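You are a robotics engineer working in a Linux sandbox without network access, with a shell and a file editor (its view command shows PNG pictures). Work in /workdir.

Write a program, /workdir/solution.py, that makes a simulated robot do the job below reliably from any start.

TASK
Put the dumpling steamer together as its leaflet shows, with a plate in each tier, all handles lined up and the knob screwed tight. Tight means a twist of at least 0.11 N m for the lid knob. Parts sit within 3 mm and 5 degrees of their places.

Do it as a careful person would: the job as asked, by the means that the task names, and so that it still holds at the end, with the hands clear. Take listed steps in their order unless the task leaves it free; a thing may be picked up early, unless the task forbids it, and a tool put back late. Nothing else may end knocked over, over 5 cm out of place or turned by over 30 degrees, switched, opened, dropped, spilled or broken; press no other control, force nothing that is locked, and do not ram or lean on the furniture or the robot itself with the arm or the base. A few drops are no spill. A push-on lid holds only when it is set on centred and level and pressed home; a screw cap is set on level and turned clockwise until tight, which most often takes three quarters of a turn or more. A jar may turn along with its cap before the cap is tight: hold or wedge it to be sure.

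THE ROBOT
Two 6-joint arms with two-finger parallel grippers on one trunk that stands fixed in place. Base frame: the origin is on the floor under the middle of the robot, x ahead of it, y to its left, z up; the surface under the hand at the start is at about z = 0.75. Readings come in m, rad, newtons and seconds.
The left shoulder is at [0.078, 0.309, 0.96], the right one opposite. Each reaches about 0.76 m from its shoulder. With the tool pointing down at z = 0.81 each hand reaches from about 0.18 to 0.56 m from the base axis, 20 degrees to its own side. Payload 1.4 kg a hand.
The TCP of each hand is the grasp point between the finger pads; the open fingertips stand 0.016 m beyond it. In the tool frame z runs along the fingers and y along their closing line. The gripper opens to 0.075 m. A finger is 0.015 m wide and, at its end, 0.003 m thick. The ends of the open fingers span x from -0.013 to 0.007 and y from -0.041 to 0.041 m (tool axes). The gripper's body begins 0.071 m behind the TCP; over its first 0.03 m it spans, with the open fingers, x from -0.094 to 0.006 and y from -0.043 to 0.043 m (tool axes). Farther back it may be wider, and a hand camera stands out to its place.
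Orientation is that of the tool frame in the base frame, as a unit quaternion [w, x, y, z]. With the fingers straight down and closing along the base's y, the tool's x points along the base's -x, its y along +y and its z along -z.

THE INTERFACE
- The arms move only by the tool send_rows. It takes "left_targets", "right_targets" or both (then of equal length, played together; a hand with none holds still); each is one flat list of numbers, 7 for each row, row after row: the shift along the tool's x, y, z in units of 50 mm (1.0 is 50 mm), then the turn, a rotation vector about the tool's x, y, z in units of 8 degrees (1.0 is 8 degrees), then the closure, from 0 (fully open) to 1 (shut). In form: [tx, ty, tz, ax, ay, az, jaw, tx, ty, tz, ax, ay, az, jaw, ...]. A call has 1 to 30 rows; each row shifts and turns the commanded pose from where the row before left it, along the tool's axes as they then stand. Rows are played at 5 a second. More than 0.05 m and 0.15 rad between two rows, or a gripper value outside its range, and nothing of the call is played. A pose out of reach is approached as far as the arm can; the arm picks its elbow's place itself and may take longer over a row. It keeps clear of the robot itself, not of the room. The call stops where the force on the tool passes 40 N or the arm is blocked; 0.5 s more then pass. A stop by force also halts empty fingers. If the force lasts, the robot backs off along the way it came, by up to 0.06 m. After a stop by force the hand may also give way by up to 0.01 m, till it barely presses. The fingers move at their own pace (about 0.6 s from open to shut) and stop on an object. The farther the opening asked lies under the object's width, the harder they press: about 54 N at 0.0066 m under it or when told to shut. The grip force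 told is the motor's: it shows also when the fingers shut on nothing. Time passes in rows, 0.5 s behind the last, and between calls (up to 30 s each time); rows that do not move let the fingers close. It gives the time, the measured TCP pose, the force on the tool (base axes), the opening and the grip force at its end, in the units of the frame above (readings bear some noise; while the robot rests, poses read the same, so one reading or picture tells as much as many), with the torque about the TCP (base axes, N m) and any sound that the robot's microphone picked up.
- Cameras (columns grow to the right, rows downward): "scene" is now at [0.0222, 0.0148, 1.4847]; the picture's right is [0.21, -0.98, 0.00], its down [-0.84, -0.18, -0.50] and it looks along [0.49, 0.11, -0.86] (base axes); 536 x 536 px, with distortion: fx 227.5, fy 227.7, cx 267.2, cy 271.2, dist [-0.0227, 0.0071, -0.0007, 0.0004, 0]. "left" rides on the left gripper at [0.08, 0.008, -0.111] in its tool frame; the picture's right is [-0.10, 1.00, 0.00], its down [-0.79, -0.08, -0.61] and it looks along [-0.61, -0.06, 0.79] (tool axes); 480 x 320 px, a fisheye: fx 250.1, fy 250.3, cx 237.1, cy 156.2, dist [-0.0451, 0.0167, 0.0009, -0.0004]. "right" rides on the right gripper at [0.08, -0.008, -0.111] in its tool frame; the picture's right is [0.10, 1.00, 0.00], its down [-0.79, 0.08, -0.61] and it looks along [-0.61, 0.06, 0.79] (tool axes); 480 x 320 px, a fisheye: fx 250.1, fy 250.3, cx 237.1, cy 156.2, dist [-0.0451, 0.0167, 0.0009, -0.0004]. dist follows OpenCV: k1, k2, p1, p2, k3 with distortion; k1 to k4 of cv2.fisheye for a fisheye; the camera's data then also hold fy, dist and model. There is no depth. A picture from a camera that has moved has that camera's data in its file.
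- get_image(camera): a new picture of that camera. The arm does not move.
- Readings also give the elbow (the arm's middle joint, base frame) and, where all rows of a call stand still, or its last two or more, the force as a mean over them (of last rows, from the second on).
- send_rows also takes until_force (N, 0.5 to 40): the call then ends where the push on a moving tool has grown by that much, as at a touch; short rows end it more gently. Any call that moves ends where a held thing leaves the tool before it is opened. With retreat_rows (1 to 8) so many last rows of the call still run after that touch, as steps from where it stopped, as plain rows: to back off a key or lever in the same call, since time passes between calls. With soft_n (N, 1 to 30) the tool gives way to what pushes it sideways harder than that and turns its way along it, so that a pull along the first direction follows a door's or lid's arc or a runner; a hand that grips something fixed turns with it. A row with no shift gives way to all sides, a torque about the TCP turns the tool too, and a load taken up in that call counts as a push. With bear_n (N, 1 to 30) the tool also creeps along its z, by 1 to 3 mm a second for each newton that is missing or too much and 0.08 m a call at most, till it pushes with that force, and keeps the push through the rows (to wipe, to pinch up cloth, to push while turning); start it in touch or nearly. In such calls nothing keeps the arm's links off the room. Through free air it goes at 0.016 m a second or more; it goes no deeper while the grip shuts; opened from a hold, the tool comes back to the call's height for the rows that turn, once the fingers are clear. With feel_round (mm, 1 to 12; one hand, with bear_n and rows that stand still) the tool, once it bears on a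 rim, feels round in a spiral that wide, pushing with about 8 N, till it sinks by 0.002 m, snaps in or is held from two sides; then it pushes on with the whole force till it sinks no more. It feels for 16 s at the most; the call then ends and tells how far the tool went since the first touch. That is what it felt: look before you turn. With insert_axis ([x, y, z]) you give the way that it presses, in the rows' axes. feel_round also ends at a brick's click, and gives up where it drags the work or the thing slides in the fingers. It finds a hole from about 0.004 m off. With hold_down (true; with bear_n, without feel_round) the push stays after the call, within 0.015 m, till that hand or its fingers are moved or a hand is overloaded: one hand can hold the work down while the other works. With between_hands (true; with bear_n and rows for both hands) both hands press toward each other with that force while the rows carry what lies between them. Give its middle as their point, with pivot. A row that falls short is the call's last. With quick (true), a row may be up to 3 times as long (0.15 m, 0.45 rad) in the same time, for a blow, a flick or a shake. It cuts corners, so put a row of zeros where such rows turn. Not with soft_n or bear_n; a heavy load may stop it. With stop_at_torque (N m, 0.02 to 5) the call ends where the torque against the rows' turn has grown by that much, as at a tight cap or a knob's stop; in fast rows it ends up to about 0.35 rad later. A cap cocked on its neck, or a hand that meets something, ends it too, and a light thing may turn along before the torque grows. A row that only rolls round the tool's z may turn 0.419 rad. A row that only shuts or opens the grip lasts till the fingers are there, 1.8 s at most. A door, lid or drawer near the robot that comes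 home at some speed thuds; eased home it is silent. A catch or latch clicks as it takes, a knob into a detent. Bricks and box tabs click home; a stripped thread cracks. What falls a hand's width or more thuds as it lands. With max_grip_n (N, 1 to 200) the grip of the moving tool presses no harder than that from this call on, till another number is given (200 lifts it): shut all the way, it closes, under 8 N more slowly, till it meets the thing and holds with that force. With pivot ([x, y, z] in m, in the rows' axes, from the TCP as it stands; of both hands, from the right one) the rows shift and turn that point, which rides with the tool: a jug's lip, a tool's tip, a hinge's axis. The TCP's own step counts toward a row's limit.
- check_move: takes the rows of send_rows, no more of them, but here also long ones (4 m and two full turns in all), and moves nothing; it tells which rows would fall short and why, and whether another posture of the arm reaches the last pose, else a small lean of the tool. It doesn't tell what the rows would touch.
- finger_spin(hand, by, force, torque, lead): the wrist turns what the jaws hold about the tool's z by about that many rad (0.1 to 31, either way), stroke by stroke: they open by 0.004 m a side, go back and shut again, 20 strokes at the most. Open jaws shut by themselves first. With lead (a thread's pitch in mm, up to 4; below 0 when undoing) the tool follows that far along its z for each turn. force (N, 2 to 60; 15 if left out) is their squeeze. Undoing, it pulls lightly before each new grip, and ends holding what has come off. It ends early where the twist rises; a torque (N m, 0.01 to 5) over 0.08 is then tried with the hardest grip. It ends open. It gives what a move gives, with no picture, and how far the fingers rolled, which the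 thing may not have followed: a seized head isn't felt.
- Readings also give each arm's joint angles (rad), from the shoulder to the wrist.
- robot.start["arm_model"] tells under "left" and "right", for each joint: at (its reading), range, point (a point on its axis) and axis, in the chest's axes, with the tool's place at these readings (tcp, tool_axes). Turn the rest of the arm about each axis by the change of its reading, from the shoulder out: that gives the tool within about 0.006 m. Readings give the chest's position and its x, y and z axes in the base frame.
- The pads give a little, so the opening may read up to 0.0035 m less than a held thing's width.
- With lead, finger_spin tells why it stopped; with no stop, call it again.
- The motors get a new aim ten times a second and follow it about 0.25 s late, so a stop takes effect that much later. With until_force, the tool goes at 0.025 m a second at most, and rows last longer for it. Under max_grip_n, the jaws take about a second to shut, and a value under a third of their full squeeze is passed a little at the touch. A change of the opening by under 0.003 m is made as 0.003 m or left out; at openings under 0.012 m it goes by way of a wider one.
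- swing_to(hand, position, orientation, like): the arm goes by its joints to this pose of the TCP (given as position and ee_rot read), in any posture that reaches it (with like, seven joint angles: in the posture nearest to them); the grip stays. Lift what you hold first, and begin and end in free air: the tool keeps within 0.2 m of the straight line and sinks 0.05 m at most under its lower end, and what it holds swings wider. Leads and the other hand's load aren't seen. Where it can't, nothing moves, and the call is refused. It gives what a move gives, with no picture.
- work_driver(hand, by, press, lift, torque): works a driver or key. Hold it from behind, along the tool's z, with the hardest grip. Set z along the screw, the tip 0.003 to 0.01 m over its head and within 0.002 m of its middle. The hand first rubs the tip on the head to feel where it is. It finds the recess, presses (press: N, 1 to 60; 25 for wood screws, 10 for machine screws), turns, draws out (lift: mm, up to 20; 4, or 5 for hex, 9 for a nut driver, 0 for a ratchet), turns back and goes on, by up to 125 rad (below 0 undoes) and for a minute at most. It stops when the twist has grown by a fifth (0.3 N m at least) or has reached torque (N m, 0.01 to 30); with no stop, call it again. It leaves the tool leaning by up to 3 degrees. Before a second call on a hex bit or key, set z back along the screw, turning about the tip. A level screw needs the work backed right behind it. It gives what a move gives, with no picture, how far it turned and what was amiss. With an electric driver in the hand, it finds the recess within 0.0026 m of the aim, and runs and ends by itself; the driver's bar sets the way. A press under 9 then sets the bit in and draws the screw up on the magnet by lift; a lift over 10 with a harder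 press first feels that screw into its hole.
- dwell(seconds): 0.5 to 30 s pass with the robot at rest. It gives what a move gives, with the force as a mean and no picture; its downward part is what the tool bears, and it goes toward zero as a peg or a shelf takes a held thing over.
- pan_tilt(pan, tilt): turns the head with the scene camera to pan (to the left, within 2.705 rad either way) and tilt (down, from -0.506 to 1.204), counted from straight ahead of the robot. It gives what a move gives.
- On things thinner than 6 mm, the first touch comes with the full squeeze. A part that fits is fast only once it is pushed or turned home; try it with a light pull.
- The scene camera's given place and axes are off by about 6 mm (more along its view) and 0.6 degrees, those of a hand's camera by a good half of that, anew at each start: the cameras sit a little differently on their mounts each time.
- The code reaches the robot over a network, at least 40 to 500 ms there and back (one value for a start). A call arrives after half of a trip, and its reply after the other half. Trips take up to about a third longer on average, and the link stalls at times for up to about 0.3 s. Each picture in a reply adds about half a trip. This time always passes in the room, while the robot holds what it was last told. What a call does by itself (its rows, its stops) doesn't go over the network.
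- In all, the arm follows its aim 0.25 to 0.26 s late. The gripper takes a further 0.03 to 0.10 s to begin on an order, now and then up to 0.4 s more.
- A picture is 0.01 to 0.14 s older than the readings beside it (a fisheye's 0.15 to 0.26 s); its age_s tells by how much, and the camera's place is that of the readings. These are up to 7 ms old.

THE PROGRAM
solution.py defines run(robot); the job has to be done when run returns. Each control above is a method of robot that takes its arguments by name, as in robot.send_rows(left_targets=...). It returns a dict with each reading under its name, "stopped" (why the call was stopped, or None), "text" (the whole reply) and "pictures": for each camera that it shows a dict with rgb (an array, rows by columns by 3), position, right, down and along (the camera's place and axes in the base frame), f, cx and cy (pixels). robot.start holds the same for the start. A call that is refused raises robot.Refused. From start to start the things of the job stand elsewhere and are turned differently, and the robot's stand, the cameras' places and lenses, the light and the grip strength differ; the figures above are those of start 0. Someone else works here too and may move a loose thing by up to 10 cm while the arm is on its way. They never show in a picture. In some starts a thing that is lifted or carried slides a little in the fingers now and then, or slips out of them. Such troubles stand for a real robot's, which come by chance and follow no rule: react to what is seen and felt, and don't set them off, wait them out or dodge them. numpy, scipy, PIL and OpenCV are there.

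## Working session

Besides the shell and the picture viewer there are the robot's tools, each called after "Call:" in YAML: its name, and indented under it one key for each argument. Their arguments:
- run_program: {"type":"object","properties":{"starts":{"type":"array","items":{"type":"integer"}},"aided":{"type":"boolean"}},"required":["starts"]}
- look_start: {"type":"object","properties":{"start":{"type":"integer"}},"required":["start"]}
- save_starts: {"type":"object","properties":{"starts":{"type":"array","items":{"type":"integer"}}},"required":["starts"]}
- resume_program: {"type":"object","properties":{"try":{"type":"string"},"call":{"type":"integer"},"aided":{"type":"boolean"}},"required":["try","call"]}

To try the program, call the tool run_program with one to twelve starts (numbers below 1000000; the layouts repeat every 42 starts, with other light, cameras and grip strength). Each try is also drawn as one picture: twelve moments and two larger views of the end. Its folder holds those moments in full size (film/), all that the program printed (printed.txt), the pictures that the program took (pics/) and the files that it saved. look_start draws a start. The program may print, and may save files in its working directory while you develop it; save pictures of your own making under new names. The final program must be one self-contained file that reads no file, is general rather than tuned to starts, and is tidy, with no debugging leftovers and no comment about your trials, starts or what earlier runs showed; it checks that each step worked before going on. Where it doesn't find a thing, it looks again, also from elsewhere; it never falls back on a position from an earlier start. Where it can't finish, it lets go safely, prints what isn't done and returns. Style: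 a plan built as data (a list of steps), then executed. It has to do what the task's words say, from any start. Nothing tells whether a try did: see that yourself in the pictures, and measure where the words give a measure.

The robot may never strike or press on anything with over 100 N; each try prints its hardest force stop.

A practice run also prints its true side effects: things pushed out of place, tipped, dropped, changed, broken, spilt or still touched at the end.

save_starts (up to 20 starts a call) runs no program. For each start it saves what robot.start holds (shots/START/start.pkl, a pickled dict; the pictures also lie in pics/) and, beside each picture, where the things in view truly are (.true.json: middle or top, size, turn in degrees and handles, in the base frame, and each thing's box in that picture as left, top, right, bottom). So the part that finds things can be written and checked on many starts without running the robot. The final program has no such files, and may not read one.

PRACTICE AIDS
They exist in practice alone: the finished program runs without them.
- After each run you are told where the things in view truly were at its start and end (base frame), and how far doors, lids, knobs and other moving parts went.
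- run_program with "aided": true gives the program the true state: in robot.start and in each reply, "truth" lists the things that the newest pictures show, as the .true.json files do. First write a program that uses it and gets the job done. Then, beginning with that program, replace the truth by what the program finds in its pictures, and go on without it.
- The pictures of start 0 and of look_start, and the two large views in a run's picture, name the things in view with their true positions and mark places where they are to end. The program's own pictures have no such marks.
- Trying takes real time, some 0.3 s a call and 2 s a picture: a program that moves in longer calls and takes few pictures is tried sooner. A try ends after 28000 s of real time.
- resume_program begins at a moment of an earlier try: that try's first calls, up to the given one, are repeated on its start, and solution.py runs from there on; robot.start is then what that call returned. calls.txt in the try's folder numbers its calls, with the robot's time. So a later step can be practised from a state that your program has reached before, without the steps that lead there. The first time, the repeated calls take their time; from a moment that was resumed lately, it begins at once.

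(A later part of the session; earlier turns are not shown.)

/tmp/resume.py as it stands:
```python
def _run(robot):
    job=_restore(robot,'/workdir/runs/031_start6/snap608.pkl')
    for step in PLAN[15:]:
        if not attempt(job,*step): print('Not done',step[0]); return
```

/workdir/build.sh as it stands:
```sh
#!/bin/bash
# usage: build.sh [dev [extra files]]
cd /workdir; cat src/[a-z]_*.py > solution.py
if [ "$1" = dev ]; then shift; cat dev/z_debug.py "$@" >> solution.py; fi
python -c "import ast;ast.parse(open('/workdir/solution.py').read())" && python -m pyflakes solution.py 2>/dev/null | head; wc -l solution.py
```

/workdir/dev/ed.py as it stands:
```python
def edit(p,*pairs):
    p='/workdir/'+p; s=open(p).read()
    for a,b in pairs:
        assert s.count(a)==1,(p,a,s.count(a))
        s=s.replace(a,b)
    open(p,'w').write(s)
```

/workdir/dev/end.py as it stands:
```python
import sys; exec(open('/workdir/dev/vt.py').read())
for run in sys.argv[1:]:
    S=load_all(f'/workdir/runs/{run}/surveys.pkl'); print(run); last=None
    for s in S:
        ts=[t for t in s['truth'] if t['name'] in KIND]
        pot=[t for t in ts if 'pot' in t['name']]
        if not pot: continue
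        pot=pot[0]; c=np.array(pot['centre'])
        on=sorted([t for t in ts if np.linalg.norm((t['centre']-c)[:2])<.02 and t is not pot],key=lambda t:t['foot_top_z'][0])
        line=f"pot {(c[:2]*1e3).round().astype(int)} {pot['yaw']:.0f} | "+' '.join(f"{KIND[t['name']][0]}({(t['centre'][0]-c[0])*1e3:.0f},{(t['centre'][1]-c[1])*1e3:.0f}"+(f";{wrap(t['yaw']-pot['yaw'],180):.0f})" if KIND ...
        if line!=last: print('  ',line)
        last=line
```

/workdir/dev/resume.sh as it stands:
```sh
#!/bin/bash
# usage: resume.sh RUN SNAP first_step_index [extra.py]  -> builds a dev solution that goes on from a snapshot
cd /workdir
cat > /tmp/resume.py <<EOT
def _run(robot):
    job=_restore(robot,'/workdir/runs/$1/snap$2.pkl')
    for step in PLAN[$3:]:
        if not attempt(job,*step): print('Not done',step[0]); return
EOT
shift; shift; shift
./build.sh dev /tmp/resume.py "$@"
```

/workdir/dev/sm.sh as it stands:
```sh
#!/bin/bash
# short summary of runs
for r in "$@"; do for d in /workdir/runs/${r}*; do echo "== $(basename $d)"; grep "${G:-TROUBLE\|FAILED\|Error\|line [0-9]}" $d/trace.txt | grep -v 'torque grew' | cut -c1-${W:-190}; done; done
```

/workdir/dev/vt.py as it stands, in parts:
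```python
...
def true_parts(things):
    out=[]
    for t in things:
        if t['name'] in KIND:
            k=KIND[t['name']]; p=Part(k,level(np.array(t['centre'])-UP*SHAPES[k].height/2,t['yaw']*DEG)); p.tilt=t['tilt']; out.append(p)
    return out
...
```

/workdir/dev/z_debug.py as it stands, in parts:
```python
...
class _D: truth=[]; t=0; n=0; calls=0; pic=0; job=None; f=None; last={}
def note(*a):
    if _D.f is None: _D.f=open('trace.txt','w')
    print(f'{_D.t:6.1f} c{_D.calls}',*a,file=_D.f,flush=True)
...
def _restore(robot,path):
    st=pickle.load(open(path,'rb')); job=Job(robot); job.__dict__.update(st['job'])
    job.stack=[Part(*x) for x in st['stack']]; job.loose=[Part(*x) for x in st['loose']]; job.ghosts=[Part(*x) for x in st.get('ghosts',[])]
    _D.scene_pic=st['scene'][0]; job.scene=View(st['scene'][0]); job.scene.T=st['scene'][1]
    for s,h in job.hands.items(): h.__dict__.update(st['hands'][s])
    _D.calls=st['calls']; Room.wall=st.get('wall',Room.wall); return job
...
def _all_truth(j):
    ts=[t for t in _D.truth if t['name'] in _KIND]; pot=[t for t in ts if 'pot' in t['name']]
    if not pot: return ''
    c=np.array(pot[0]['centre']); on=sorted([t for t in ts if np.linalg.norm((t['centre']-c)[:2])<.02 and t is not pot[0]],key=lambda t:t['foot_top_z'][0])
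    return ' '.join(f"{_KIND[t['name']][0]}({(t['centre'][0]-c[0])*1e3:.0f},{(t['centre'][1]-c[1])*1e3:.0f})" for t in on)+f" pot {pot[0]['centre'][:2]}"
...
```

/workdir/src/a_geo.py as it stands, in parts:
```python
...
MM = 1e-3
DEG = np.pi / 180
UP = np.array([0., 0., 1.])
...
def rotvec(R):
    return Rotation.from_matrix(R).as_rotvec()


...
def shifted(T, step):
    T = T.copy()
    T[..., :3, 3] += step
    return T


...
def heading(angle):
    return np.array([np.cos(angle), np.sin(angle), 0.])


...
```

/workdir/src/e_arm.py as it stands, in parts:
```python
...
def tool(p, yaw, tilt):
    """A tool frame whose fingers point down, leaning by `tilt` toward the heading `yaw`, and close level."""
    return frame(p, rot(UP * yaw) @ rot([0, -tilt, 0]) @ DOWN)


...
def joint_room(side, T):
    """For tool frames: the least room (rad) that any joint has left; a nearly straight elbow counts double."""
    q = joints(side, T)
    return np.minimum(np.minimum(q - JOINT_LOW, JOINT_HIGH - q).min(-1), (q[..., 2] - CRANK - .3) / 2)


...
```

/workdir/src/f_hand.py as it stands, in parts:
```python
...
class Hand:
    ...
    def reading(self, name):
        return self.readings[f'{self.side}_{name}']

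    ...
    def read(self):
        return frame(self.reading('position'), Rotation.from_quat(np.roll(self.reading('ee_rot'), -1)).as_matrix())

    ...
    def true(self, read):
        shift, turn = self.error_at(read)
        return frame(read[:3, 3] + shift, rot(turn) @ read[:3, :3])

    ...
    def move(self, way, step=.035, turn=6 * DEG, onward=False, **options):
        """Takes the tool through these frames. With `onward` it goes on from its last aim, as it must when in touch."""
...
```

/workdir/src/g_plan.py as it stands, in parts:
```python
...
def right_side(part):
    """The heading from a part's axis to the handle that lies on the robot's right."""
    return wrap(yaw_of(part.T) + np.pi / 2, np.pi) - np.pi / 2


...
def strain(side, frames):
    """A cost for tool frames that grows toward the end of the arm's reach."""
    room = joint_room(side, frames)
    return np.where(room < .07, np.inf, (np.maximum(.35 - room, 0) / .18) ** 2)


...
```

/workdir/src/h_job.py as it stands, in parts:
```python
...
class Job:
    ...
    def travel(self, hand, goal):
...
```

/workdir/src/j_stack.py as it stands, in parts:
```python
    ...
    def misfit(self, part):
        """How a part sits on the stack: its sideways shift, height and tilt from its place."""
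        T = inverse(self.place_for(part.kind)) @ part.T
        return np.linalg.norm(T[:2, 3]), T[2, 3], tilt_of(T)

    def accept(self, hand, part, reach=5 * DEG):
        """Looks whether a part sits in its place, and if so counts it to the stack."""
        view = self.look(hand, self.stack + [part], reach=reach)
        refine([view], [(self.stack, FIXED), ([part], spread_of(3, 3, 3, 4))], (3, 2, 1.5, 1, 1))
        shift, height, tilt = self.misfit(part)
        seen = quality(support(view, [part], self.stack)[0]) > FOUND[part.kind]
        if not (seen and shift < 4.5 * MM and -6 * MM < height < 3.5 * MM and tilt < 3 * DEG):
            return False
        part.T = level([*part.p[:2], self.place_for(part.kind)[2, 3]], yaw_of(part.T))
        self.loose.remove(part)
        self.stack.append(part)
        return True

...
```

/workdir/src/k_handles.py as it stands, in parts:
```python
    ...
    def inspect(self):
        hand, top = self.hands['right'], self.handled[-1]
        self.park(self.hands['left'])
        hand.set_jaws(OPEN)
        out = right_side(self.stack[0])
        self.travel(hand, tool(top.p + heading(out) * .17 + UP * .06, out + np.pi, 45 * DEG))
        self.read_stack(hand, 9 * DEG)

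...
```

```bash
cd /workdir && cat > dev/x8.py <<'E'
exec(open('/workdir/dev/vt.py').read())
exec(''.join(open(f).read() for f in sorted(glob.glob('/workdir/src/*.py'))))
for n in range(40):
    tr=json.load(open(f'/workdir/shots/{n}/pics/000_scene.true.json')); tr=tr['things'] if isinstance(tr,dict) else tr
    pot=[p for p in true_parts(tr) if p.kind=='pot'][0]
    out=right_side(pot); s=f'{n:2d} pot {pot.p[:2]} out {out/DEG:.0f}:'
    for z in (.06,.186):
        p=pot.p+UP*z
        for aside,far,up,tilt in ((0,.17,.06,45),(-15,.17,.06,45),(-30,.17,.06,45),(0,.14,.06,45),(0,.17,.02,45),(0,.14,.02,45),(-20,.14,.03,45)):
            T=tool(p+heading(out+aside*DEG)*far+UP*up,out+aside*DEG+np.pi,tilt*DEG)
            s+=f' {joint_room("right",T):5.2f}'
        s+=' |'
    print(s)
E
python dev/x8.py
```

```text
 0 pot [0.41 0.15] out -91:  0.64  0.79  0.77  0.61  0.67  0.64  0.80 |  0.46  0.62  0.70  0.42  0.53  0.50  0.65 |
 1 pot [0.47 0.07] out -90:  0.50  0.71  0.81  0.48  0.53  0.52  0.75 |  0.29  0.54  0.67  0.27  0.37  0.36  0.60 |
 2 pot [0.42 0.06] out -90:  0.64  0.83  0.61  0.63  0.67  0.66  0.78 |  0.44  0.65  0.76  0.45  0.53  0.52  0.71 |
 3 pot [0.47 0.17] out -90:  0.42  0.63  0.73  0.38  0.46  0.42  0.63 |  0.20  0.45  0.57  0.14  0.29  0.25  0.49 |
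 4 pot [0.42 0.12] out -90:  0.61  0.79  0.74  0.59  0.64  0.62  0.80 |  0.43  0.61  0.71  0.40  0.50  0.48  0.66 |
 5 pot [0.48 0.11] out -96:  0.57  0.74  0.83  0.53  0.60  0.56  0.74 |  0.38  0.57  0.66  0.34  0.45  0.42  0.60 |
 6 pot [0.52 0.1 ] out -90:  0.33  0.58  0.73  0.31  0.37  0.35  0.62 |  0.03  0.40  0.56 -0.04  0.17  0.14  0.47 |
 7 pot [0.46 0.11] out -81:  0.37  0.62  0.79  0.36  0.40  0.40  0.67 |  0.10  0.44  0.61  0.09  0.22  0.21  0.53 |
 8 pot [0.4  0.12] out -90:  0.68  0.83  0.65  0.65  0.71  0.68  0.80 |  0.49  0.66  0.75  0.47  0.57  0.54  0.71 |
 9 pot [0.47 0.17] out -90:  0.42  0.63  0.73  0.38  0.46  0.42  0.63 |  0.20  0.45  0.57  0.14  0.29  0.25  0.49 |
10 pot [0.42 0.12] out -90:  0.61  0.79  0.74  0.59  0.64  0.62  0.80 |  0.43  0.61  0.71  0.40  0.50  0.48  0.66 |
11 pot [0.46 0.17] out -90:  0.47  0.66  0.76  0.43  0.50  0.46  0.67 |  0.26  0.49  0.60  0.21  0.35  0.30  0.53 |
12 pot [0.36 0.1 ] out -87:  0.73  0.73  0.54  0.71  0.76  0.74  0.69 |  0.55  0.71  0.79  0.53  0.62  0.60  0.76 |
13 pot [0.37 0.1 ] out -92:  0.79  0.65  0.51  0.76  0.82  0.79  0.63 |  0.61  0.74  0.81  0.58  0.68  0.65  0.78 |
14 pot [0.41 0.1 ] out -90:  0.65  0.82  0.67  0.63  0.68  0.66  0.83 |  0.47  0.65  0.74  0.44  0.54  0.52  0.70 |
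15 pot [0.53 0.17] out -88:  0.16  0.47  0.62  0.11  0.22  0.17  0.49 | -0.32  0.27  0.45 -0.38 -0.18 -0.24  0.33 |
16 pot [0.47 0.17] out -90:  0.42  0.63  0.73  0.38  0.46  0.42  0.63 |  0.20  0.45  0.57  0.14  0.29  0.25  0.49 |
17 pot [0.47 0.12] out -90:  0.47  0.68  0.80  0.44  0.50  0.48  0.70 |  0.26  0.50  0.63  0.22  0.35  0.32  0.56 |
18 pot [0.42 0.15] out -93:  0.64  0.79  0.80  0.60  0.67  0.63  0.79 |  0.46  0.62  0.69  0.42  0.53  0.49  0.64 |
19 pot [0.47 0.17] out -90:  0.42  0.63  0.73  0.38  0.46  0.42  0.63 |  0.20  0.45  0.57  0.14  0.29  0.25  0.49 |
20 pot [0.36 0.11] out -96:  0.83  0.61  0.52  0.80  0.78  0.83  0.61 |  0.65  0.77  0.81  0.62  0.72  0.69  0.80 |
21 pot [0.4 0.1] out -91:  0.69  0.80  0.61  0.67  0.73  0.70  0.76 |  0.51  0.68  0.77  0.49  0.58  0.56  0.73 |
22 pot [0.53 0.07] out -90:  0.32  0.59  0.75  0.30  0.36  0.34  0.63 | -0.00  0.40  0.58 -0.05  0.16  0.14  0.48 |
23 pot [0.47 0.17] out -90:  0.42  0.63  0.73  0.38  0.46  0.42  0.63 |  0.20  0.45  0.57  0.14  0.29  0.25  0.49 |
24 pot [0.46 0.16] out -82:  0.32  0.58  0.73  0.30  0.36  0.34  0.61 | -0.00  0.39  0.56 -0.08  0.16  0.13  0.46 |
25 pot [0.41 0.1 ] out -92:  0.69  0.81  0.63  0.67  0.72  0.70  0.78 |  0.51  0.67  0.76  0.49  0.58  0.56  0.72 |
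26 pot [0.47 0.17] out -90:  0.42  0.63  0.73  0.38  0.46  0.42  0.63 |  0.20  0.45  0.57  0.14  0.29  0.25  0.49 |
27 pot [0.36 0.09] out -93:  0.81  0.61  0.47  0.79  0.82  0.82  0.58 |  0.63  0.76  0.82  0.61  0.70  0.68  0.81 |
28 pot [0.42 0.12] out -90:  0.61  0.79  0.74  0.59  0.64  0.62  0.80 |  0.43  0.61  0.71  0.40  0.50  0.48  0.66 |
29 pot [0.52 0.11] out -93:  0.38  0.61  0.73  0.34  0.41  0.38  0.62 |  0.12  0.43  0.57  0.07  0.24  0.20  0.48 |
30 pot [0.41 0.14] out -86:  0.57  0.76  0.79  0.54  0.60  0.58  0.77 |  0.38  0.58  0.69  0.35  0.46  0.43  0.63 |
31 pot [0.47 0.17] out -90:  0.42  0.63  0.73  0.38  0.46  0.42  0.63 |  0.20  0.45  0.57  0.14  0.29  0.25  0.49 |
32 pot [0.42 0.12] out -90:  0.61  0.79  0.74  0.59  0.64  0.62  0.80 |  0.43  0.61  0.71  0.40  0.50  0.48  0.66 |
33 pot [0.35 0.1 ] out -89:  0.78  0.65  0.49  0.76  0.82  0.79  0.61 |  0.60  0.75  0.82  0.58  0.67  0.65  0.79 |
34 pot [0.42 0.16] out -89:  0.57  0.74  0.83  0.53  0.60  0.57  0.74 |  0.38  0.57  0.66  0.34  0.46  0.42  0.60 |
35 pot [0.42 0.12] out -90:  0.61  0.79  0.74  0.59  0.64  0.62  0.80 |  0.43  0.61  0.71  0.40  0.50  0.48  0.66 |
36 pot [0.53 0.17] out -90:  0.23  0.50  0.64  0.17  0.27  0.22  0.51 | -0.24  0.31  0.47 -0.31  0.02 -0.17  0.36 |
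37 pot [0.4  0.11] out -89:  0.67  0.84  0.64  0.65  0.70  0.68  0.80 |  0.49  0.66  0.75  0.47  0.56  0.54  0.71 |
38 pot [0.47 0.17] out -88:  0.39  0.61  0.73  0.35  0.42  0.39  0.62 |  0.14  0.43  0.56  0.08  0.25  0.21  0.48 |
39 pot [0.37 0.16] out -88:  0.67  0.83  0.71  0.64  0.71  0.67  0.83 |  0.50  0.65  0.72  0.46  0.57  0.53  0.69 |
```

```bash
cd /workdir && cat dev/ed.py && grep -h "misfit" runs/02[6-9]*/trace.txt runs/03*/trace.txt | grep "plate-" | awk '{print $5,$6,$7,$10,$11,$12,$13,$14,$15,$16,$17,$18}' | sort -k1,1n | tail -40; echo; grep -h "misfit" runs/02[6-9]*/trace.txt runs/03*/trace.txt | grep -v "plate-" | awk '{print $5,$6,$7,$9,$10,$11,$12,$13,$14,$15,$16,$17,$18}' | sort -k1,1n | tail -12
```

```text
def edit(p,*pairs):
    p='/workdir/'+p; s=open(p).read()
    for a,b in pairs:
        assert s.count(a)==1,(p,a,s.count(a))
        s=s.replace(a,b)
    open(p,'w').write(s)
0.6 0.1 0.5 [ 1.0 -1.0 13.5] yaw -82 tilt 0 EST
0.6 0.5 0.1 [ 2.0 0.0 13.5] yaw -90 tilt 0 EST
0.6 0.6 0.2 [ 1.0 2.0 13.5] yaw -53 tilt 0 EST
0.6 0.8 0.4 [ 1.0 1.0 13.5] yaw 21 tilt 0 EST
0.7 0.8 0.1 [ 1.0 1.0 13.5] yaw -52 tilt 0 EST
0.8 -0.0 0.5 [ 2.0 0.0 13.5] yaw -30 tilt 0 EST
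0.9 -0.2 0.2 [ 1.0 0.0 13.5] yaw 88 tilt 0 EST
0.9 0.1 0.1 [ 0.0 -2.0 13.5] yaw -3 tilt 0 EST
0.9 0.2 0.1 [ 2.0 -1.0 13.5] yaw -7 tilt 0 EST
0.9 0.5 0.5 [ 1.0 -1.0 13.5] yaw 53 tilt 0 EST
1.0 -0.1 0.2 [ 0.0 -2.0 13.5] yaw -21 tilt 0 EST
1.0 -0.2 0.2 [ 1.0 -1.0 13.5] yaw 88 tilt 0 EST
1.1 -0.3 0.1 [ 1.0 -1.0 13.5] yaw -9 tilt 0 EST
1.1 -0.4 1.5 [ 1.0 0.0 13.5] yaw 74 tilt 0 EST
1.1 0.4 0.1 [ 1.0 -1.0 13.5] yaw 3 tilt 0 EST
1.2 -0.1 0.1 [ 0.0 -1.0 13.5] yaw -9 tilt 0 EST
1.2 -0.4 0.5 [ 1.0 -2.0 13.5] yaw 60 tilt 0 EST
1.2 -0.5 0.7 [ 2.0 0.0 13.5] yaw 57 tilt 0 EST
1.2 0.5 0.9 [ 1.0 1.0 13.5] yaw 36 tilt 0 EST
1.3 -0.7 2.9 [-1.0 1.0 13.5] yaw -88 tilt 0 EST [-1.2
1.4 -0.0 0.3 [ 2.0 0.0 13.5] yaw -27 tilt 0 EST
1.4 0.6 0.0 [ 1.0 -2.0 13.5] yaw 1 tilt 0 EST
1.6 -0.3 1.0 [ 0.0 1.0 13.5] yaw 71 tilt 0 EST
1.6 -1.3 0.4 [ 0.0 1.0 13.5] yaw -90 tilt 0 EST
1.6 0.3 0.7 [ 1.0 0.0 13.5] yaw -49 tilt 0 EST
1.7 -0.2 0.1 [ 0.0 1.0 13.5] yaw 32 tilt 0 EST
1.8 -0.1 0.4 [ 1.0 1.0 13.5] yaw 0 tilt 0 EST
2.2 -1.1 0.4 [ 0.0 1.0 13.5] yaw -75 tilt 0 EST
2.4 2.6 3.9 [ 0.0 1.0 13.5] yaw 32 tilt 0 EST
2.5 -0.7 0.4 [ 1.0 -1.0 13.5] yaw 75 tilt 0 EST
2.5 2.9 3.1 [ 1.0 2.0 13.5] yaw 57 tilt 0 EST
2.7 0.6 0.8 [ 0.0 1.0 13.5] yaw -20 tilt 0 EST
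2.9 2.4 3.0 [ 1.0 2.0 13.5] yaw 57 tilt 0 EST
3.1 -1.4 0.7 [ 1.0 1.0 13.5] yaw -49 tilt 0 EST
3.8 0.1 0.6 [ 1.0 1.0 13.5] yaw -74 tilt 0 EST
4.0 -1.2 0.9 [ 0.0 2.0 13.5] yaw 86 tilt 0 EST
4.2 3.0 1.8 [ 1.0 2.0 13.5] yaw 57 tilt 0 EST
4.4 -0.9 0.2 [ 1.0 1.0 13.5] yaw -11 tilt 0 EST
5.0 -0.9 0.2 [ 0.0 2.0 13.5] yaw 86 tilt 0 EST
5.7 -1.2 1.4 [ 1.0 1.0 13.5] yaw -49 tilt 0 EST

1.9 0.9 1.5 lid-tier [ 2.0 -1.0 42.0] yaw -1 tilt 0 EST
1.9 1.9 0.5 tier-tier [ 1.0 0.0 42.0] yaw -1 tilt 0 EST
2.0 -1.4 0.1 tier-tier [ 2.0 0.0 42.0] yaw -2 tilt 0 EST
2.1 -0.1 0.5 tier-tier [ 0.0 1.0 42.0] yaw -1 tilt 0 EST
2.2 -3.3 1.4 lid-tier [ 0.0 -1.0 42.0] yaw -2 tilt 0 EST
2.2 0.4 0.5 lid-tier [ 2.0 0.0 42.0] yaw -1 tilt 0 EST
2.5 -2.0 2.1 lid-tier [ 2.0 -1.0 42.0] yaw 0 tilt 0 EST
2.6 -1.7 1.6 lid-tier [ 1.0 0.0 42.0] yaw 0 tilt 0 EST
2.6 -2.6 1.1 lid-tier [ 1.0 0.0 42.0] yaw 1 tilt 0 EST
2.6 2.6 2.4 tier-tier [ 2.0 1.0 42.0] yaw 0 tilt 0 EST
2.7 -3.7 0.6 lid-tier [ 2.0 -1.0 42.0] yaw 0 tilt 0 EST
8.4 -1.4 1.4 lid-tier [ 1.0 -1.0 42.0] yaw 7 tilt 0 EST
```

```bash
cd /workdir && python - <<'E'
exec(open('dev/ed.py').read())
edit('src/k_handles.py',("""        out = right_side(self.stack[0])
        self.travel(hand, tool(top.p + heading(out) * .17 + UP * .06, out + np.pi, 45 * DEG))
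""","""        frames = np.array([tool(top.p + heading(out) * .17 + UP * .06, out + np.pi, 45 * DEG)
                           for out in right_side(self.stack[0]) - np.arange(0, 31, 10) * DEG])
        self.travel(hand, frames[strain(hand.side, frames).argmin()])
"""))
edit('src/j_stack.py',("""        shift, height, tilt = self.misfit(part)
""","""        shift, height, tilt = np.divide(self.misfit(part), 1.8 if part.kind == 'plate' else 1)
"""))
E
dev/resume.sh 033_start15 416 12
```

```text
2154 solution.py
```

Call:
resume_program:
  try: "033_start15"
  call: 416
  aided: true

```text
start 15: the program ran to its end; ended at 1199 s after 295 calls; force stops 0; side effects: none; picture: runs/034_start15/film.png
truly, at the start (base frame, m): steamer pot middle [0.527, 0.165, 0.785], turned -88.0 degrees; steamer tier middle [0.415, 0.39, 0.784], turned -62.0 degrees; perforated plate middle [0.391, -0.108, 0.77], turned -90.0 degrees; steamer tier middle [0.585, 0.39, 0.784], turned -62.0 degrees; perforated plate middle [0.628, -0.278, 0.77], turned 39.0 degrees; steamer tier middle [0.415, 0.58, 0.784], turned -62.0 degrees; perforated plate middle [0.419, -0.293, 0.77], turned 23.0 degrees; steamer lid middle [0.585, 0.58, 0.78], turned -62.0 degrees; lid knob middle [0.351, 0.11, 0.762], turned -14.0 degrees; tier board middle [0.5, 0.485, 0.754], turned -90.0 degrees; plate board middle [0.52, -0.15, 0.754], turned -93.0 degrees
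truly, at the end (base frame, m): steamer pot middle [0.528, 0.164, 0.785], turned -88.0 degrees; steamer tier middle [0.53, 0.164, 0.836], turned -89.0 degrees; steamer tier middle [0.531, 0.164, 0.92], turned -91.0 degrees; steamer tier middle [0.531, 0.163, 0.878], turned -89.0 degrees; perforated plate middle [0.53, 0.163, 0.878], turned 26.0 degrees; steamer lid middle [0.531, 0.163, 0.958], turned -90.0 degrees; lid knob middle [0.531, 0.163, 0.98], turned -13.0 degrees; plate board middle [0.52, -0.15, 0.754], turned -93.0 degrees; tier board middle [0.5, 0.485, 0.754], turned -90.0 degrees
time 1198.5 calls 711 pics 50 cpu 42
```

```bash
cd /workdir && G="STACK\|CENTRE\|CREEP\|TROUBLE\|STEP" W=230 dev/sm.sh 034 | tail -42; python dev/end.py 028 031 033 034
```

```text
== 034_start15
   0.0 c416 STEP line up its handles
 654.3 c420     STACK est t(0.1,-1.5;-0.6) t(0.6,-0.9;0.5) t(0.4,-1.1;0.3) l(3.4,0.6;-0.5) TRUE t(0,0;-1) t(1,0;-1) t(1,0;0) l(2,-1;-1) pot [0.528, 0.164] -88.0
 654.3 c420 STEP knob on the stud
 709.7 c455 STEP screw the knob tight
 717.5 c459     STACK est t(-0.1,-1.1;-0.0) t(1.4,-1.0;0.3) t(1.1,-0.9;0.4) l(3.4,0.8;0.6) TRUE t(0,0;-1) t(1,0;-1) t(1,0;0) l(1,-1;0) k(1,-1;76) pot [0.528, 0.164] -88.0
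 722.9 c461     STACK est t(0.0,-1.1;0.1) t(1.4,-0.8;0.4) t(1.1,-0.7;0.6) l(3.4,0.4;-0.2) TRUE t(0,0;-1) t(1,0;-1) t(1,0;0) l(1,-1;0) k(1,-1;76) pot [0.528, 0.164] -88.0
 729.4 c464     STACK est t(0.6,-1.1;0.2) t(1.7,-0.6;0.4) t(1.2,-0.3;0.3) l(2.5,-0.2;0.1) TRUE t(0,0;-1) t(1,0;-1) t(1,0;0) l(1,-1;0) k(1,-1;76) pot [0.528, 0.164] -88.0
 733.3 c467     STACK est t(0.7,-1.5;0.1) t(1.9,0.1;0.3) t(1.4,-0.3;0.3) l(2.2,-0.4;0.4) TRUE t(0,0;-1) t(1,0;-1) t(1,0;0) l(1,-1;0) k(1,-1;76) pot [0.528, 0.164] -88.0
1060.9 c619 STEP straighten the stack
1063.8 c622     STACK est t(0.0,-1.3;-0.6) t(1.2,0.8;-1.8) t(2.4,-0.3;-1.4) l(2.4,-0.9;-1.3) TRUE t(0,0;-1) t(1,-1;-2) t(2,-2;-1) l(3,-3;-2) k(3,-3;75) pot [0.528, 0.164] -88.0
1096.3 c641   CREEP [532.0 164.0] [530.8 164.1] t(1,0) t(3,-1) p(1,-1) t(5,-3) l(7,-3) k(7,-3) pot [0.528, 0.164]
1101.5 c645   CREEP [521.5 164.0] [522.3 163.8] t(1,0) t(3,-1) p(1,-1) t(3,-2) l(1,-1) k(1,-1) pot [0.528, 0.164]
1105.9 c649   CREEP [527.8 164.0] [526.8 163.6] t(1,0) t(3,-1) p(1,-1) t(2,-2) l(4,-2) k(4,-2) pot [0.528, 0.164]
1110.0 c653   CREEP [525.7 164.0] [526.5 163.5] t(1,0) t(3,-1) p(1,-1) t(2,-2) l(4,-2) k(4,-2) pot [0.528, 0.164]
1120.8 c659   CREEP [525.7 170.8] [525.6 170.2] t(1,0) t(3,-2) p(1,-2) t(2,-1) l(2,1) k(2,1) pot [0.528, 0.164]
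1125.8 c663   CREEP [525.7 160.3] [525.8 161.3] t(1,0) t(3,-2) p(1,-2) t(2,-1) l(4,-3) k(4,-3) pot [0.528, 0.164]
1130.3 c667   CREEP [525.7 166.6] [525.5 167.0] t(1,0) t(3,-2) p(1,-2) t(2,-1) l(3,-1) k(3,-1) pot [0.528, 0.164]
1132.3 c669   CREEP [525.7 164.5] [525.4 165.0] t(1,0) t(3,-2) p(1,-2) t(2,-1) l(3,-1) k(3,-1) pot [0.528, 0.164]
1143.1 c675   CREEP [532.1 164.5] [531.1 164.8] t(2,0) t(3,-1) p(2,-1) t(5,-2) l(7,-3) k(7,-3) pot [0.528, 0.164]
1148.4 c679   CREEP [521.6 164.5] [521.4 166.2] t(1,0) t(3,-1) p(2,-1) t(1,-1) l(-1,-1) k(-1,-1) pot [0.528, 0.164]
1153.0 c683   CREEP [527.9 164.5] [527.2 164.9] t(2,0) t(3,-1) p(2,-1) t(2,-1) l(4,-2) k(4,-2) pot [0.528, 0.164]
1157.0 c687   CREEP [525.8 164.5] [527.0 165.3] t(2,0) t(3,-1) p(2,-1) t(2,-1) l(4,-2) k(4,-2) pot [0.528, 0.164]
1167.8 c693   CREEP [525.8 171.5] [525.4 171.7] t(2,0) t(3,-1) p(2,-1) t(3,0) l(2,2) k(3,3) pot [0.528, 0.164]
1172.9 c697   CREEP [525.8 161.0] [525.5 162.3] t(2,0) t(3,-1) p(2,-1) t(3,0) l(3,-2) k(3,-2) pot [0.528, 0.164]
1177.3 c701   CREEP [525.8 167.3] [526.0 166.8] t(2,0) t(3,-1) p(2,-1) t(3,0) l(3,-1) k(3,-1) pot [0.528, 0.164]
1178.3 c702   CREEP [525.8 165.2] [525.6 165.5] t(2,0) t(3,-1) p(2,-1) t(3,0) l(3,-1) k(3,-1) pot [0.528, 0.164]
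1178.3 c702 CENTRE t(0,0) t(1,-1) p(-1,-1) t(2,-2) l(4,-2) k(4,-2) pot [0.528, 0.164] -> t(2,0) t(3,-1) p(2,-1) t(3,0) l(3,-1) k(3,-1) pot [0.528, 0.164] | t(2,0;-1) t(3,-1;-1) t(3,0;-3) l(3,-1;-2) k(3,-1;75) pot [0.528, 0.164] -8
1189.4 c708     STACK est t(-0.2,0.2;0.3) t(1.4,-0.8;0.0) t(0.9,-0.0;-2.5) l(-0.0,-0.5;-0.7) TRUE t(2,0;-1) t(3,-1;-1) t(3,0;-3) l(3,-1;-2) k(3,-1;75) pot [0.528, 0.164] -88.0
1189.4 c708 STEP hands clearTraceback (most recent call last):
  File "/workdir/dev/end.py", line 3, in <module>
    S=load_all(f'/workdir/runs/{run}/surveys.pkl'); print(run); last=None
  File "<string>", line 47, in load_all
FileNotFoundError: [Errno 2] No such file or directory: '/workdir/runs/028/surveys.pkl'
```

```bash
cd /workdir && awk '/STEP straighten/{f=1} f' runs/034_start15/trace.txt | grep -v "CREEP\|in hand" | cut -c1-170 | sed -n '14,75p'; cat dev/end.py
```

```text
1074.8 c626     bias [-0.3  8.9 -8.6] [ 2.1  3.5 -0.3]
1074.8 c626 KNOB 30.9 screwed 1448 TRUE knob z 32 rel yaw 77 lid [0.531, 0.161, 0.958] yaw -90.0 tilt 0
1076.5 c627 left reach<approach_knob n1 to [ 519  166 1021] off [ 0.1 -0.1 -0.7] 0.4 F [-0.7  0.6  0.0] Tz 0.01 
1076.5 c628   pic47 look<read_knob<approach_knob q 0.70 (48+112) moved 2.7 0.3 knob err [-0.9  1.3 -0.4] yaw 0.0 tilt 0.0/0 [0.3s]
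1076.5 c628     bias [-1.3  6.5 -8.6] [ 2.0  3.5 -0.7]
1076.5 c628     bias [-1.2  6.5 -8.6] [ 2.0  3.6 -0.7]
1076.5 c628 KNOB 30.9 screwed 1448 TRUE knob z 32 rel yaw 77 lid [0.531, 0.161, 0.958] yaw -90.0 tilt 0
1079.1 c629 left approach_knob<straighten n1 to [525 164 994] off [-0.0 -0.1 -2.1] 0.4 F [-0.2 -0.4  1.3] Tz 0.02 
1079.1 c630   pic48 look<read_knob<approach_knob q 0.70 (49+121) moved 0.3 0.2 knob err [-0.9  1.3 -0.4] yaw 0.0 tilt 0.0/0 [0.3s]
1079.1 c630     bias [-1.3  6.3 -8.7] [ 2.0  3.7 -0.6]
1079.1 c630     bias [-1.2  6.3 -8.6] [ 2.0  3.8 -0.6]
1079.1 c630 KNOB 31.0 screwed 1448 TRUE knob z 32 rel yaw 77 lid [0.531, 0.161, 0.958] yaw -90.0 tilt 0
1080.7 c631 left approach_knob<straighten n1 to [526 166 997] off [0.9 1.5 0.2] 0.2 F [ 3.6 -0.4  1.5] Tz 0.06 
1080.7 c632   pic49 look<read_knob<approach_knob q 0.71 (48+120) moved 0.9 0.2 knob err [-0.9  1.3 -0.3] yaw 0.0 tilt 0.0/0 [0.3s]
1080.7 c632     bias [-1.4  6.8 -9.3] [ 2.1  3.7 -0.5]
1080.7 c632     bias [-1.4  6.7 -9.3] [ 2.1  3.8 -0.4]
1080.7 c632 KNOB 31.0 screwed 1448 TRUE knob z 32 rel yaw 77 lid [0.531, 0.161, 0.958] yaw -90.0 tilt 0
1082.2 c633 left reach<grip_knob n1 to [524 164 997] off [-1.3 -1.2  0.6] 0.0 F [ 2.6 -0.8  0.1] Tz 0.00 
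1083.2 c634 left reach<grip_knob n1 to [525 165 997] off [0.7 0.7 0.8] 0.1 F [-1.7 -0.7 -0.4] Tz -0.03 
1085.5 c635 left jaws 0 -> 30.3 22.6
1087.7 c636 left centre<straighten n1 to [ 533  165 1000] off [-10.7   0.8   3.1] 1.7 F [-6.1  1.2  0.7] Tz 0.03 
1090.9 c637 left centre<straighten n1 to [ 519  164 1001] off [ 9.4 -0.5  4.4] 2.2 F [4.5 0.4 0.8] Tz -0.04 
1092.7 c638 left creep<centre n1 to [524 165 999] off [0.9 0.3 2.3] 0.4 F [-3.7  0.9  0.6] Tz 0.02 
1094.1 c639 left creep<centre n1 to [528 164 999] off [-3.5  0.5  2.4] 0.6 F [-3.2  0.1  0.9] Tz 0.08 
1095.3 c640 left creep<centre n1 to [530 165 999] off [-5.7  1.0  2.4] 0.9 F [-5.8  2.0 -0.4] Tz 0.05 
1096.3 c641 left creep<centre n1 to [531 164 999] off [-6.9  1.1  2.3] 1.2 F [-5.3  1.3 -0.5] Tz 0.00 
1097.9 c642 left creep<centre n1 to [ 529  162 1000] off [ 0.6 -0.6  3.0] 0.5 F [ 4.1 -0.6  2.2] Tz -0.10 
1099.3 c643 left creep<centre n1 to [ 525  164 1000] off [ 4.2 -0.9  3.1] 1.1 F [ 3.7 -1.5  0.6] Tz -0.03 
1100.5 c644 left creep<centre n1 to [ 523  164 1000] off [ 5.8 -0.7  3.2] 1.3 F [ 3.6 -0.1  0.5] Tz -0.02 
1101.5 c645 left creep<centre n1 to [ 522  164 1000] off [ 6.6 -1.0  3.6] 1.4 F [ 4.6 -0.6  0.7] Tz -0.05 
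1102.7 c646 left creep<centre n1 to [ 524  166 1000] off [2.8 0.6 2.9] 0.7 F [-2.4  0.9  0.5] Tz 0.04 
1103.9 c647 left creep<centre n1 to [525 164 999] off [-0.1  0.4  2.4] 0.4 F [-4.2  1.2  0.8] Tz 0.02 
1104.9 c648 left creep<centre n1 to [527 165 999] off [-0.8  1.2  2.7] 0.2 F [-4.0  0.0  0.4] Tz 0.01 
1105.9 c649 left creep<centre n1 to [527 164 999] off [-1.7  0.7  2.6] 0.2 F [-2.5  1.3  1.4] Tz 0.04 
1106.9 c650 left creep<centre n1 to [527 164 999] off [-0.7  0.2  2.7] 0.2 F [ 0.2  0.7 -0.1] Tz 0.06 
1108.0 c651 left creep<centre n1 to [ 527  164 1000] off [ 0.3 -0.3  3.4] 0.3 F [ 6.5 -2.6  3.0] Tz -0.02 
1109.0 c652 left creep<centre n1 to [ 527  165 1000] off [1.5 0.6 3.0] 0.4 F [ 2.7 -1.0  0.9] Tz 0.03 
1110.0 c653 left creep<centre n1 to [ 526  163 1000] off [ 2.3 -0.0  2.9] 0.5 F [ 3.1 -0.5  2.3] Tz -0.03 
1112.0 c654 left centre<straighten n1 to [ 525  173 1001] off [ 1.2 -8.4  4.4] 1.9 F [ 3.1 -1.7  1.8] Tz 0.01 
1115.2 c655 left centre<straighten n1 to [ 525  156 1001] off [1.0 9.3 4.0] 1.3 F [-3.5  4.0 -0.9] Tz -0.06 
1117.0 c656 left creep<centre n1 to [ 526  162 1000] off [0.9 0.0 3.4] 0.6 F [ 2.5 -0.6  1.7] Tz 0.06 
1118.6 c657 left creep<centre n1 to [ 525  167 1000] off [ 0.3 -3.7  3.2] 1.0 F [ 3.4 -2.8  1.0] Tz 0.09 
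1119.8 c658 left creep<centre n1 to [ 525  169 1000] off [-0.1 -5.6  3.5] 1.3 F [-0.8 -2.0  1.0] Tz 0.03 
1120.8 c659 left creep<centre n1 to [ 526  170 1001] off [-0.2 -6.2  4.0] 1.4 F [ 2.7 -1.9  1.9] Tz 0.04 
1122.4 c660 left creep<centre n1 to [526 166 999] off [-0.1 -0.6  2.5] 0.7 F [-3.4  1.6  0.4] Tz -0.04 
1123.6 c661 left creep<centre n1 to [527 163 999] off [0.8 2.5 2.6] 0.3 F [-1.5  1.5 -0.4] Tz -0.09 
1124.8 c662 left creep<centre n1 to [526 162 999] off [1.1 3.8 2.6] 0.3 F [-2.5  2.7  0.0] Tz -0.04 
1125.8 c663 left creep<centre n1 to [526 161 999] off [1.3 4.7 2.6] 0.4 F [-11.7   4.6   0.6] Tz 0.04 
1127.1 c664 left creep<centre n1 to [ 526  164 1000] off [1.8 1.7 3.0] 0.5 F [ 4.2 -1.7  3.0] Tz 0.10 
1128.3 c665 left creep<centre n1 to [ 525  164 1000] off [ 1.6 -0.7  3.1] 0.8 F [ 3.0 -0.7  1.6] Tz 0.08 
1129.3 c666 left creep<centre n1 to [ 525  165 1000] off [ 1.4 -2.4  2.9] 1.0 F [ 2.5 -2.1  1.9] Tz 0.08 
1130.3 c667 left creep<centre n1 to [ 525  167 1000] off [ 1.2 -2.0  2.9] 1.0 F [ 2.5 -1.5  1.2] Tz -0.01 
1131.3 c668 left creep<centre n1 to [525 166 999] off [ 0.9 -0.9  2.8] 0.7 F [-1.5  1.2 -1.5] Tz -0.02 
1132.3 c669 left creep<centre n1 to [525 165 999] off [ 0.7 -0.4  2.8] 0.7 F [-4.1  0.5 -0.2] Tz -0.07 
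1134.3 c670 left centre<straighten n1 to [ 533  166 1000] off [-9.5  0.7  3.5] 1.4 F [ 1.2 -3.0  4.2] Tz 0.10 
1137.5 c671 left centre<straighten n1 to [ 519  166 1001] off [9.8 0.2 4.4] 2.4 F [ 4.6 -1.0  0.9] Tz -0.01 
1139.3 c672 left creep<centre n1 to [523 166 999] off [0.3 1.8 2.8] 0.4 F [-3.3 -0.4  0.1] Tz 0.04 
1140.9 c673 left creep<centre n1 to [529 165 999] off [-3.2  2.0  2.3] 0.6 F [-5.7  0.9 -0.5] Tz 0.06 
1142.1 c674 left creep<centre n1 to [529 165 999] off [-6.1  2.3  2.5] 1.1 F [-5.5  1.0  0.7] Tz 0.05 
1143.1 c675 left creep<centre n1 to [531 165 999] off [-7.1  2.6  2.3] 1.2 F [-3.5  0.7  0.7] Tz 0.05 
1144.7 c676 left creep<centre n1 to [ 529  163 1000] off [0.7 0.6 3.2] 0.3 F [ 6.0 -0.5  3.3] Tz -0.06 
1146.2 c677 left creep<centre n1 to [ 525  164 1000] off [ 4.6 -0.1  3.4] 0.9 F [ 4.3 -1.7  1.3] Tz -0.03 
import sys; exec(open('/workdir/dev/vt.py').read())
for run in sys.argv[1:]:
    S=load_all(f'/workdir/runs/{run}/surveys.pkl'); print(run); last=None
    for s in S:
        ts=[t for t in s['truth'] if t['name'] in KIND]
        pot=[t for t in ts if 'pot' in t['name']]
        if not pot: continue
        pot=pot[0]; c=np.array(pot['centre'])
        on=sorted([t for t in ts if np.linalg.norm((t['centre']-c)[:2])<.02 and t is not pot],key=lambda t:t['foot_top_z'][0])
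        line=f"pot {(c[:2]*1e3).round().astype(int)} {pot['yaw']:.0f} | "+' '.join(f"{KIND[t['name']][0]}({(t['centre'][0]-c[0])*1e3:.0f},{(t['centre'][1]-c[1])*1e3:.0f}"+(f";{wrap(t['yaw']-pot['yaw'],180):.0f})" if KIND[t['name']] in('tier','lid') else ')') for t in on)
        if line!=last: print('  ',line)
        last=line
```

```bash
cd /workdir && ls runs/034_start15; head -3 runs/034_start15/calls.txt; tail -3 runs/034_start15/calls.txt; python dev/end.py 028_start20 028_start21 028_start23 028_start34 031_start6 031_start9 033_start16 033_start24 2>&1 | awk '/^0/{print last; print} {last=$0} END{print last}'; G="CENTRE" W=260 dev/sm.sh 031 032 033
```

```text
calls.pkl
calls.txt
cases.pkl
film
film.png
fits
pics
pics.pkl
printed.txt
snap420.pkl
snap455.pkl
snap619.pkl
snap708.pkl
snap711.pkl
solution.py
surveys.pkl
trace.txt
1 1.2 s pan_tilt
2 2.0 s send_rows
3 5.1 s send_rows
709 1193.4 s send_rows
710 1195.3 s send_rows
711 1198.5 s send_rows

028_start20
   pot [362 111] -96 | t(2,0;1) t(3,0;0) t(4,1;0) l(6,0;0)
028_start21
   pot [403  97] -91 | t(0,-1;0) t(1,-1;0) t(3,0;1) l(4,0;1)
028_start23
   pot [473 166] -92 | t(0,0;1) t(1,0;1) t(2,1;0) l(1,0;0)
028_start34
   pot [421 163] -89 | t(1,-1;0) t(1,-3;0) t(2,-2;1) l(2,-3;-1)
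031_start6
   pot [518  98] -90 | t(1,1;0) t(3,2;1) t(5,3;1) l(4,5;1)
031_start9
   pot [476 168] -90 | t(1,-1;1) t(1,-2;1) t(2,-2;1) l(4,-3;0)
033_start16
   pot [479 168] -90 | t(1,-1;1) t(2,0;-1) t(2,-1;-2) l(2,-1;-1)
033_start24
   pot [466 158] -81 | t(1,-1;0) t(2,-1;-1) t(1,-3;-2) l(3,-3;-2)
== 031_start16
 167.3 c78 CENTRE t(1,-1) p(2,-3) pot [0.475, 0.168] -> t(1,-2) p(1,-4) pot [0.475, 0.168]
 322.1 c154 CENTRE t(0,-1) p(1,-3) t(-1,-2) p(1,-2) pot [0.475, 0.168] -> t(1,-1) p(1,-3) t(1,-2) p(1,-2) pot [0.475, 0.167]
== 031_start24
 212.4 c94 CENTRE t(-1,1) p(0,0) pot [0.462, 0.158] -> t(0,0) p(0,-1) pot [0.462, 0.158]
== 031_start6
 247.7 c113 CENTRE t(-1,-1) p(1,-2) pot [0.518, 0.098] -> t(1,-1) p(1,-3) pot [0.518, 0.098]
 382.9 c176 CENTRE t(1,-1) p(1,-3) t(2,-1) p(2,1) pot [0.518, 0.098] -> t(1,1) p(2,-1) t(3,1) p(3,2) pot [0.518, 0.098]
 553.7 c259 CENTRE t(1,1) p(2,-1) t(3,2) p(3,2) t(2,3) p(2,5) pot [0.518, 0.098] -> t(1,1) p(2,-1) t(3,2) p(3,3) t(5,2) p(5,3) pot [0.518, 0.098]
1342.7 c636 CENTRE t(1,2) t(3,3) p(2,4) t(5,2) l(6,2) k(6,2) pot [0.518, 0.098] -> t(1,1) t(2,-1) p(1,1) t(1,0) l(2,0) k(2,0) pot [0.519, 0.099]
1510.6 c704 CENTRE t(1,0) t(1,-2) t(0,-1) l(1,-2) k(1,-2) pot [0.519, 0.099] -> t(1,1) t(2,0) t(3,0) l(4,1) k(4,1) pot [0.519, 0.098]
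== 031_start9
 161.4 c76 CENTRE t(1,2) p(2,2) pot [0.475, 0.168] -> t(1,0) p(3,-1) pot [0.475, 0.168]
 315.8 c149 CENTRE t(1,0) p(2,-1) t(2,2) p(2,1) pot [0.475, 0.168] -> t(1,-1) p(2,-2) t(1,0) p(1,1) pot [0.476, 0.168]
 481.2 c228 CENTRE t(1,-1) t(1,0) p(1,1) t(2,0) p(4,-1) pot [0.476, 0.168] -> t(1,-1) t(1,-2) p(1,-1) t(2,-2) p(1,-1) pot [0.476, 0.168]
1134.4 c505 CENTRE t(1,-1) t(2,-2) t(2,-4) l(2,-4) k(2,-4) pot [0.476, 0.168] -> t(1,-1) t(0,1) t(0,1) l(-1,1) k(-1,1) pot [0.476, 0.168]
== 032_start6
1401.4 c695 CENTRE t(1,2) p(2,0) t(3,3) p(2,4) t(5,2) p(7,3) l(5,2) k(5,2) pot [0.518, 0.098] -> t(1,1) p(1,-1) t(1,-1) p(0,1) t(1,1) p(2,1) l(1,0) k(1,0) pot [0.519, 0.099] | t(1,1;0) t(1,-1;1) t(1,1;0) l(1,0;0) k(1,0;-83) pot [0.519, 0.099] -90.0
== 033_start15
 174.4 c106 CENTRE t(0,1) p(2,0) pot [0.527, 0.165] -> t(0,0) p(1,2) pot [0.528, 0.164] | t(0,0;0) pot [0.528, 0.164] -88.0
 370.5 c235 CENTRE t(-1,-1) p(0,0) t(0,0) p(2,0) pot [0.528, 0.164] -> t(0,-1) p(1,0) t(0,1) p(0,-1) pot [0.528, 0.164] | t(0,-1;-1) t(0,1;-1) pot [0.528, 0.164] -88.0
 594.6 c382 CENTRE t(0,-1) p(1,0) t(0,1) p(1,-1) t(0,3) p(2,3) pot [0.528, 0.164] -> t(0,0) p(1,1) t(1,0) p(3,-2) t(1,0) p(1,1) pot [0.528, 0.164] | t(0,0;-1) t(1,0;-1) t(1,0;-1) pot [0.528, 0.164] -88.0
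== 033_start16
 192.5 c112 CENTRE t(0,-1) p(0,0) pot [0.475, 0.168] -> t(1,0) p(0,0) pot [0.476, 0.169] | t(1,0;0) pot [0.476, 0.169] -90.0
 376.4 c220 CENTRE t(1,1) p(0,2) t(1,1) p(3,1) pot [0.476, 0.169] -> t(1,-1) p(0,0) t(0,1) p(0,-1) pot [0.479, 0.168] | t(1,-1;0) t(0,1;2) pot [0.479, 0.168] -90.0
 624.0 c360 CENTRE t(1,-1) p(0,1) t(3,-1) p(4,-1) t(3,-1) p(5,-1) pot [0.479, 0.168] -> t(1,-1) p(1,1) t(2,0) p(3,-1) t(1,-1) p(1,0) pot [0.479, 0.168] | t(1,-1;1) t(2,0;-1) t(1,-1;-2) pot [0.479, 0.168] -90.0
1327.5 c691 CENTRE t(1,-1) t(1,-1) t(1,0) l(-1,0) k(-1,0) pot [0.48, 0.168] -> t(0,-1) t(0,-3) t(0,-1) l(0,-1) k(0,-1) pot [0.48, 0.168] | t(0,-1;2) t(0,-3;2) t(0,-1;2) l(0,-1;1) k(0,-1;24) pot [0.48, 0.168] -90.0
== 033_start24
 202.1 c114 CENTRE t(-1,0) p(1,0) pot [0.462, 0.157] -> t(1,-1) p(2,1) pot [0.466, 0.158] | t(1,-1;-1) pot [0.466, 0.158] -81.0
 389.5 c224 CENTRE t(0,-1) p(1,0) t(-1,-1) p(0,1) pot [0.466, 0.157] -> t(0,-1) p(1,1) t(1,0) p(1,1) pot [0.466, 0.158] | t(0,-1;0) t(1,0;0) pot [0.466, 0.158] -81.0
 611.0 c346 CENTRE t(0,-1) p(1,1) t(0,0) p(1,0) t(1,-1) p(2,-3) pot [0.466, 0.158] -> t(1,-1) p(2,0) t(2,-1) p(3,-1) t(2,-2) p(2,-1) pot [0.466, 0.158] | t(1,-1;0) t(2,-1;-1) t(2,-2;-2) pot [0.466, 0.158] -81.0
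1347.0 c689 CENTRE t(1,0) t(1,1) t(0,0) l(-1,1) k(-1,1) pot [0.466, 0.16] -> t(0,0) t(0,0) t(1,1) l(1,1) k(1,1) pot [0.466, 0.16] | t(0,0;0) t(0,0;0) t(1,1;-1) l(1,1;0) k(1,1;-85) pot [0.466, 0.16] -82.0
== 033_start36
 190.6 c115 CENTRE t(0,0) p(1,1) pot [0.525, 0.167] -> t(0,0) p(0,1) pot [0.529, 0.169] | t(0,0;0) pot [0.529, 0.169] -90.0
 278.5 c180 CENTRE t(0,1) p(2,2) pot [0.529, 0.169] -> t(0,-1) p(1,1) pot [0.53, 0.169] | t(0,-1;0) pot [0.53, 0.169] -90.0
 445.1 c292 CENTRE t(-1,-1) p(0,0) t(0,1) p(1,2) pot [0.53, 0.169] -> t(-1,-2) p(0,-1) t(-1,0) p(-1,-1) pot [0.53, 0.169] | t(-1,-2;0) t(-1,0;-1) pot [0.53, 0.169] -90.0
 638.3 c416 CENTRE t(-1,-2) t(-2,-2) p(-1,-3) t(-3,-1) p(-1,0) pot [0.53, 0.169] -> t(-1,-2) t(0,-1) p(1,-3) t(0,-1) p(0,0) pot [0.53, 0.169] | t(-1,-2;-1) t(0,-1;-1) t(0,-1;-1) pot [0.53, 0.169] -90.0
```

```bash
cd /workdir && cat > /tmp/exp.py <<'E'
def _run(robot):
    job=_restore(robot,'/workdir/runs/034_start15/snap619.pkl')
    h=job.hands['left']; h.readings.update(robot.start); h.opening=0; h.aim=h.read; h.lag=np.zeros(6); h.errors=[]
    A=h.read.copy()
    for dz in (0,3,6):
        for ax in (0,):
            for d in (6,12,16,20,12,0,-6,-12,-16,-20,-24,-12,0):
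                g=shifted(A,np.eye(3)[ax]*d*MM+UP*dz*MM)
                h.move([g],step=3*MM,onward=True)
                note('EXP',dz,d,(h.read-A)[:3,3]/MM,rotvec(h.read[:3,:3]@A[:3,:3].T)/DEG,np.array(h.reading('contact_force')),_all_truth(job),[t['tilt'] for t in _D.truth if 'lid' in t['name']],[t['centre'][2] for t in _D.truth if 'lid' in t['name']])
E
./build.sh dev /tmp/exp.py
```

```text
2160 solution.py
```

Call:
resume_program:
  try: "034_start15"
  call: 635
  aided: true

```text
start 15: the program ran to its end; ended at 1141 s after 39 calls; force stops 0; side effects: st knob is still touched; picture: runs/035_start15/film.png
truly, at the start (base frame, m): steamer pot middle [0.527, 0.165, 0.785], turned -88.0 degrees; steamer tier middle [0.415, 0.39, 0.784], turned -62.0 degrees; perforated plate middle [0.391, -0.108, 0.77], turned -90.0 degrees; steamer tier middle [0.585, 0.39, 0.784], turned -62.0 degrees; perforated plate middle [0.628, -0.278, 0.77], turned 39.0 degrees; steamer tier middle [0.415, 0.58, 0.784], turned -62.0 degrees; perforated plate middle [0.419, -0.293, 0.77], turned 23.0 degrees; steamer lid middle [0.585, 0.58, 0.78], turned -62.0 degrees; lid knob middle [0.351, 0.11, 0.762], turned -14.0 degrees; tier board middle [0.5, 0.485, 0.754], turned -90.0 degrees; plate board middle [0.52, -0.15, 0.754], turned -93.0 degrees
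truly, at the end (base frame, m): steamer pot middle [0.528, 0.164, 0.785], turned -88.0 degrees; steamer tier middle [0.527, 0.163, 0.836], turned -89.0 degrees; steamer tier middle [0.523, 0.163, 0.92], turned -88.0 degrees; steamer tier middle [0.525, 0.163, 0.878], turned -89.0 degrees; steamer lid middle [0.525, 0.162, 0.959], turned -90.0 degrees; lid knob middle [0.525, 0.162, 0.981], turned -13.0 degrees; steamer leaflet middle [0.883, 0.205, 0.883], turned -101.0 degrees; plate board middle [0.52, -0.15, 0.754], turned -93.0 degrees; tier board middle [0.5, 0.485, 0.754], turned -90.0 degrees
time 1140.8 calls 658 pics 0 cpu 2
```

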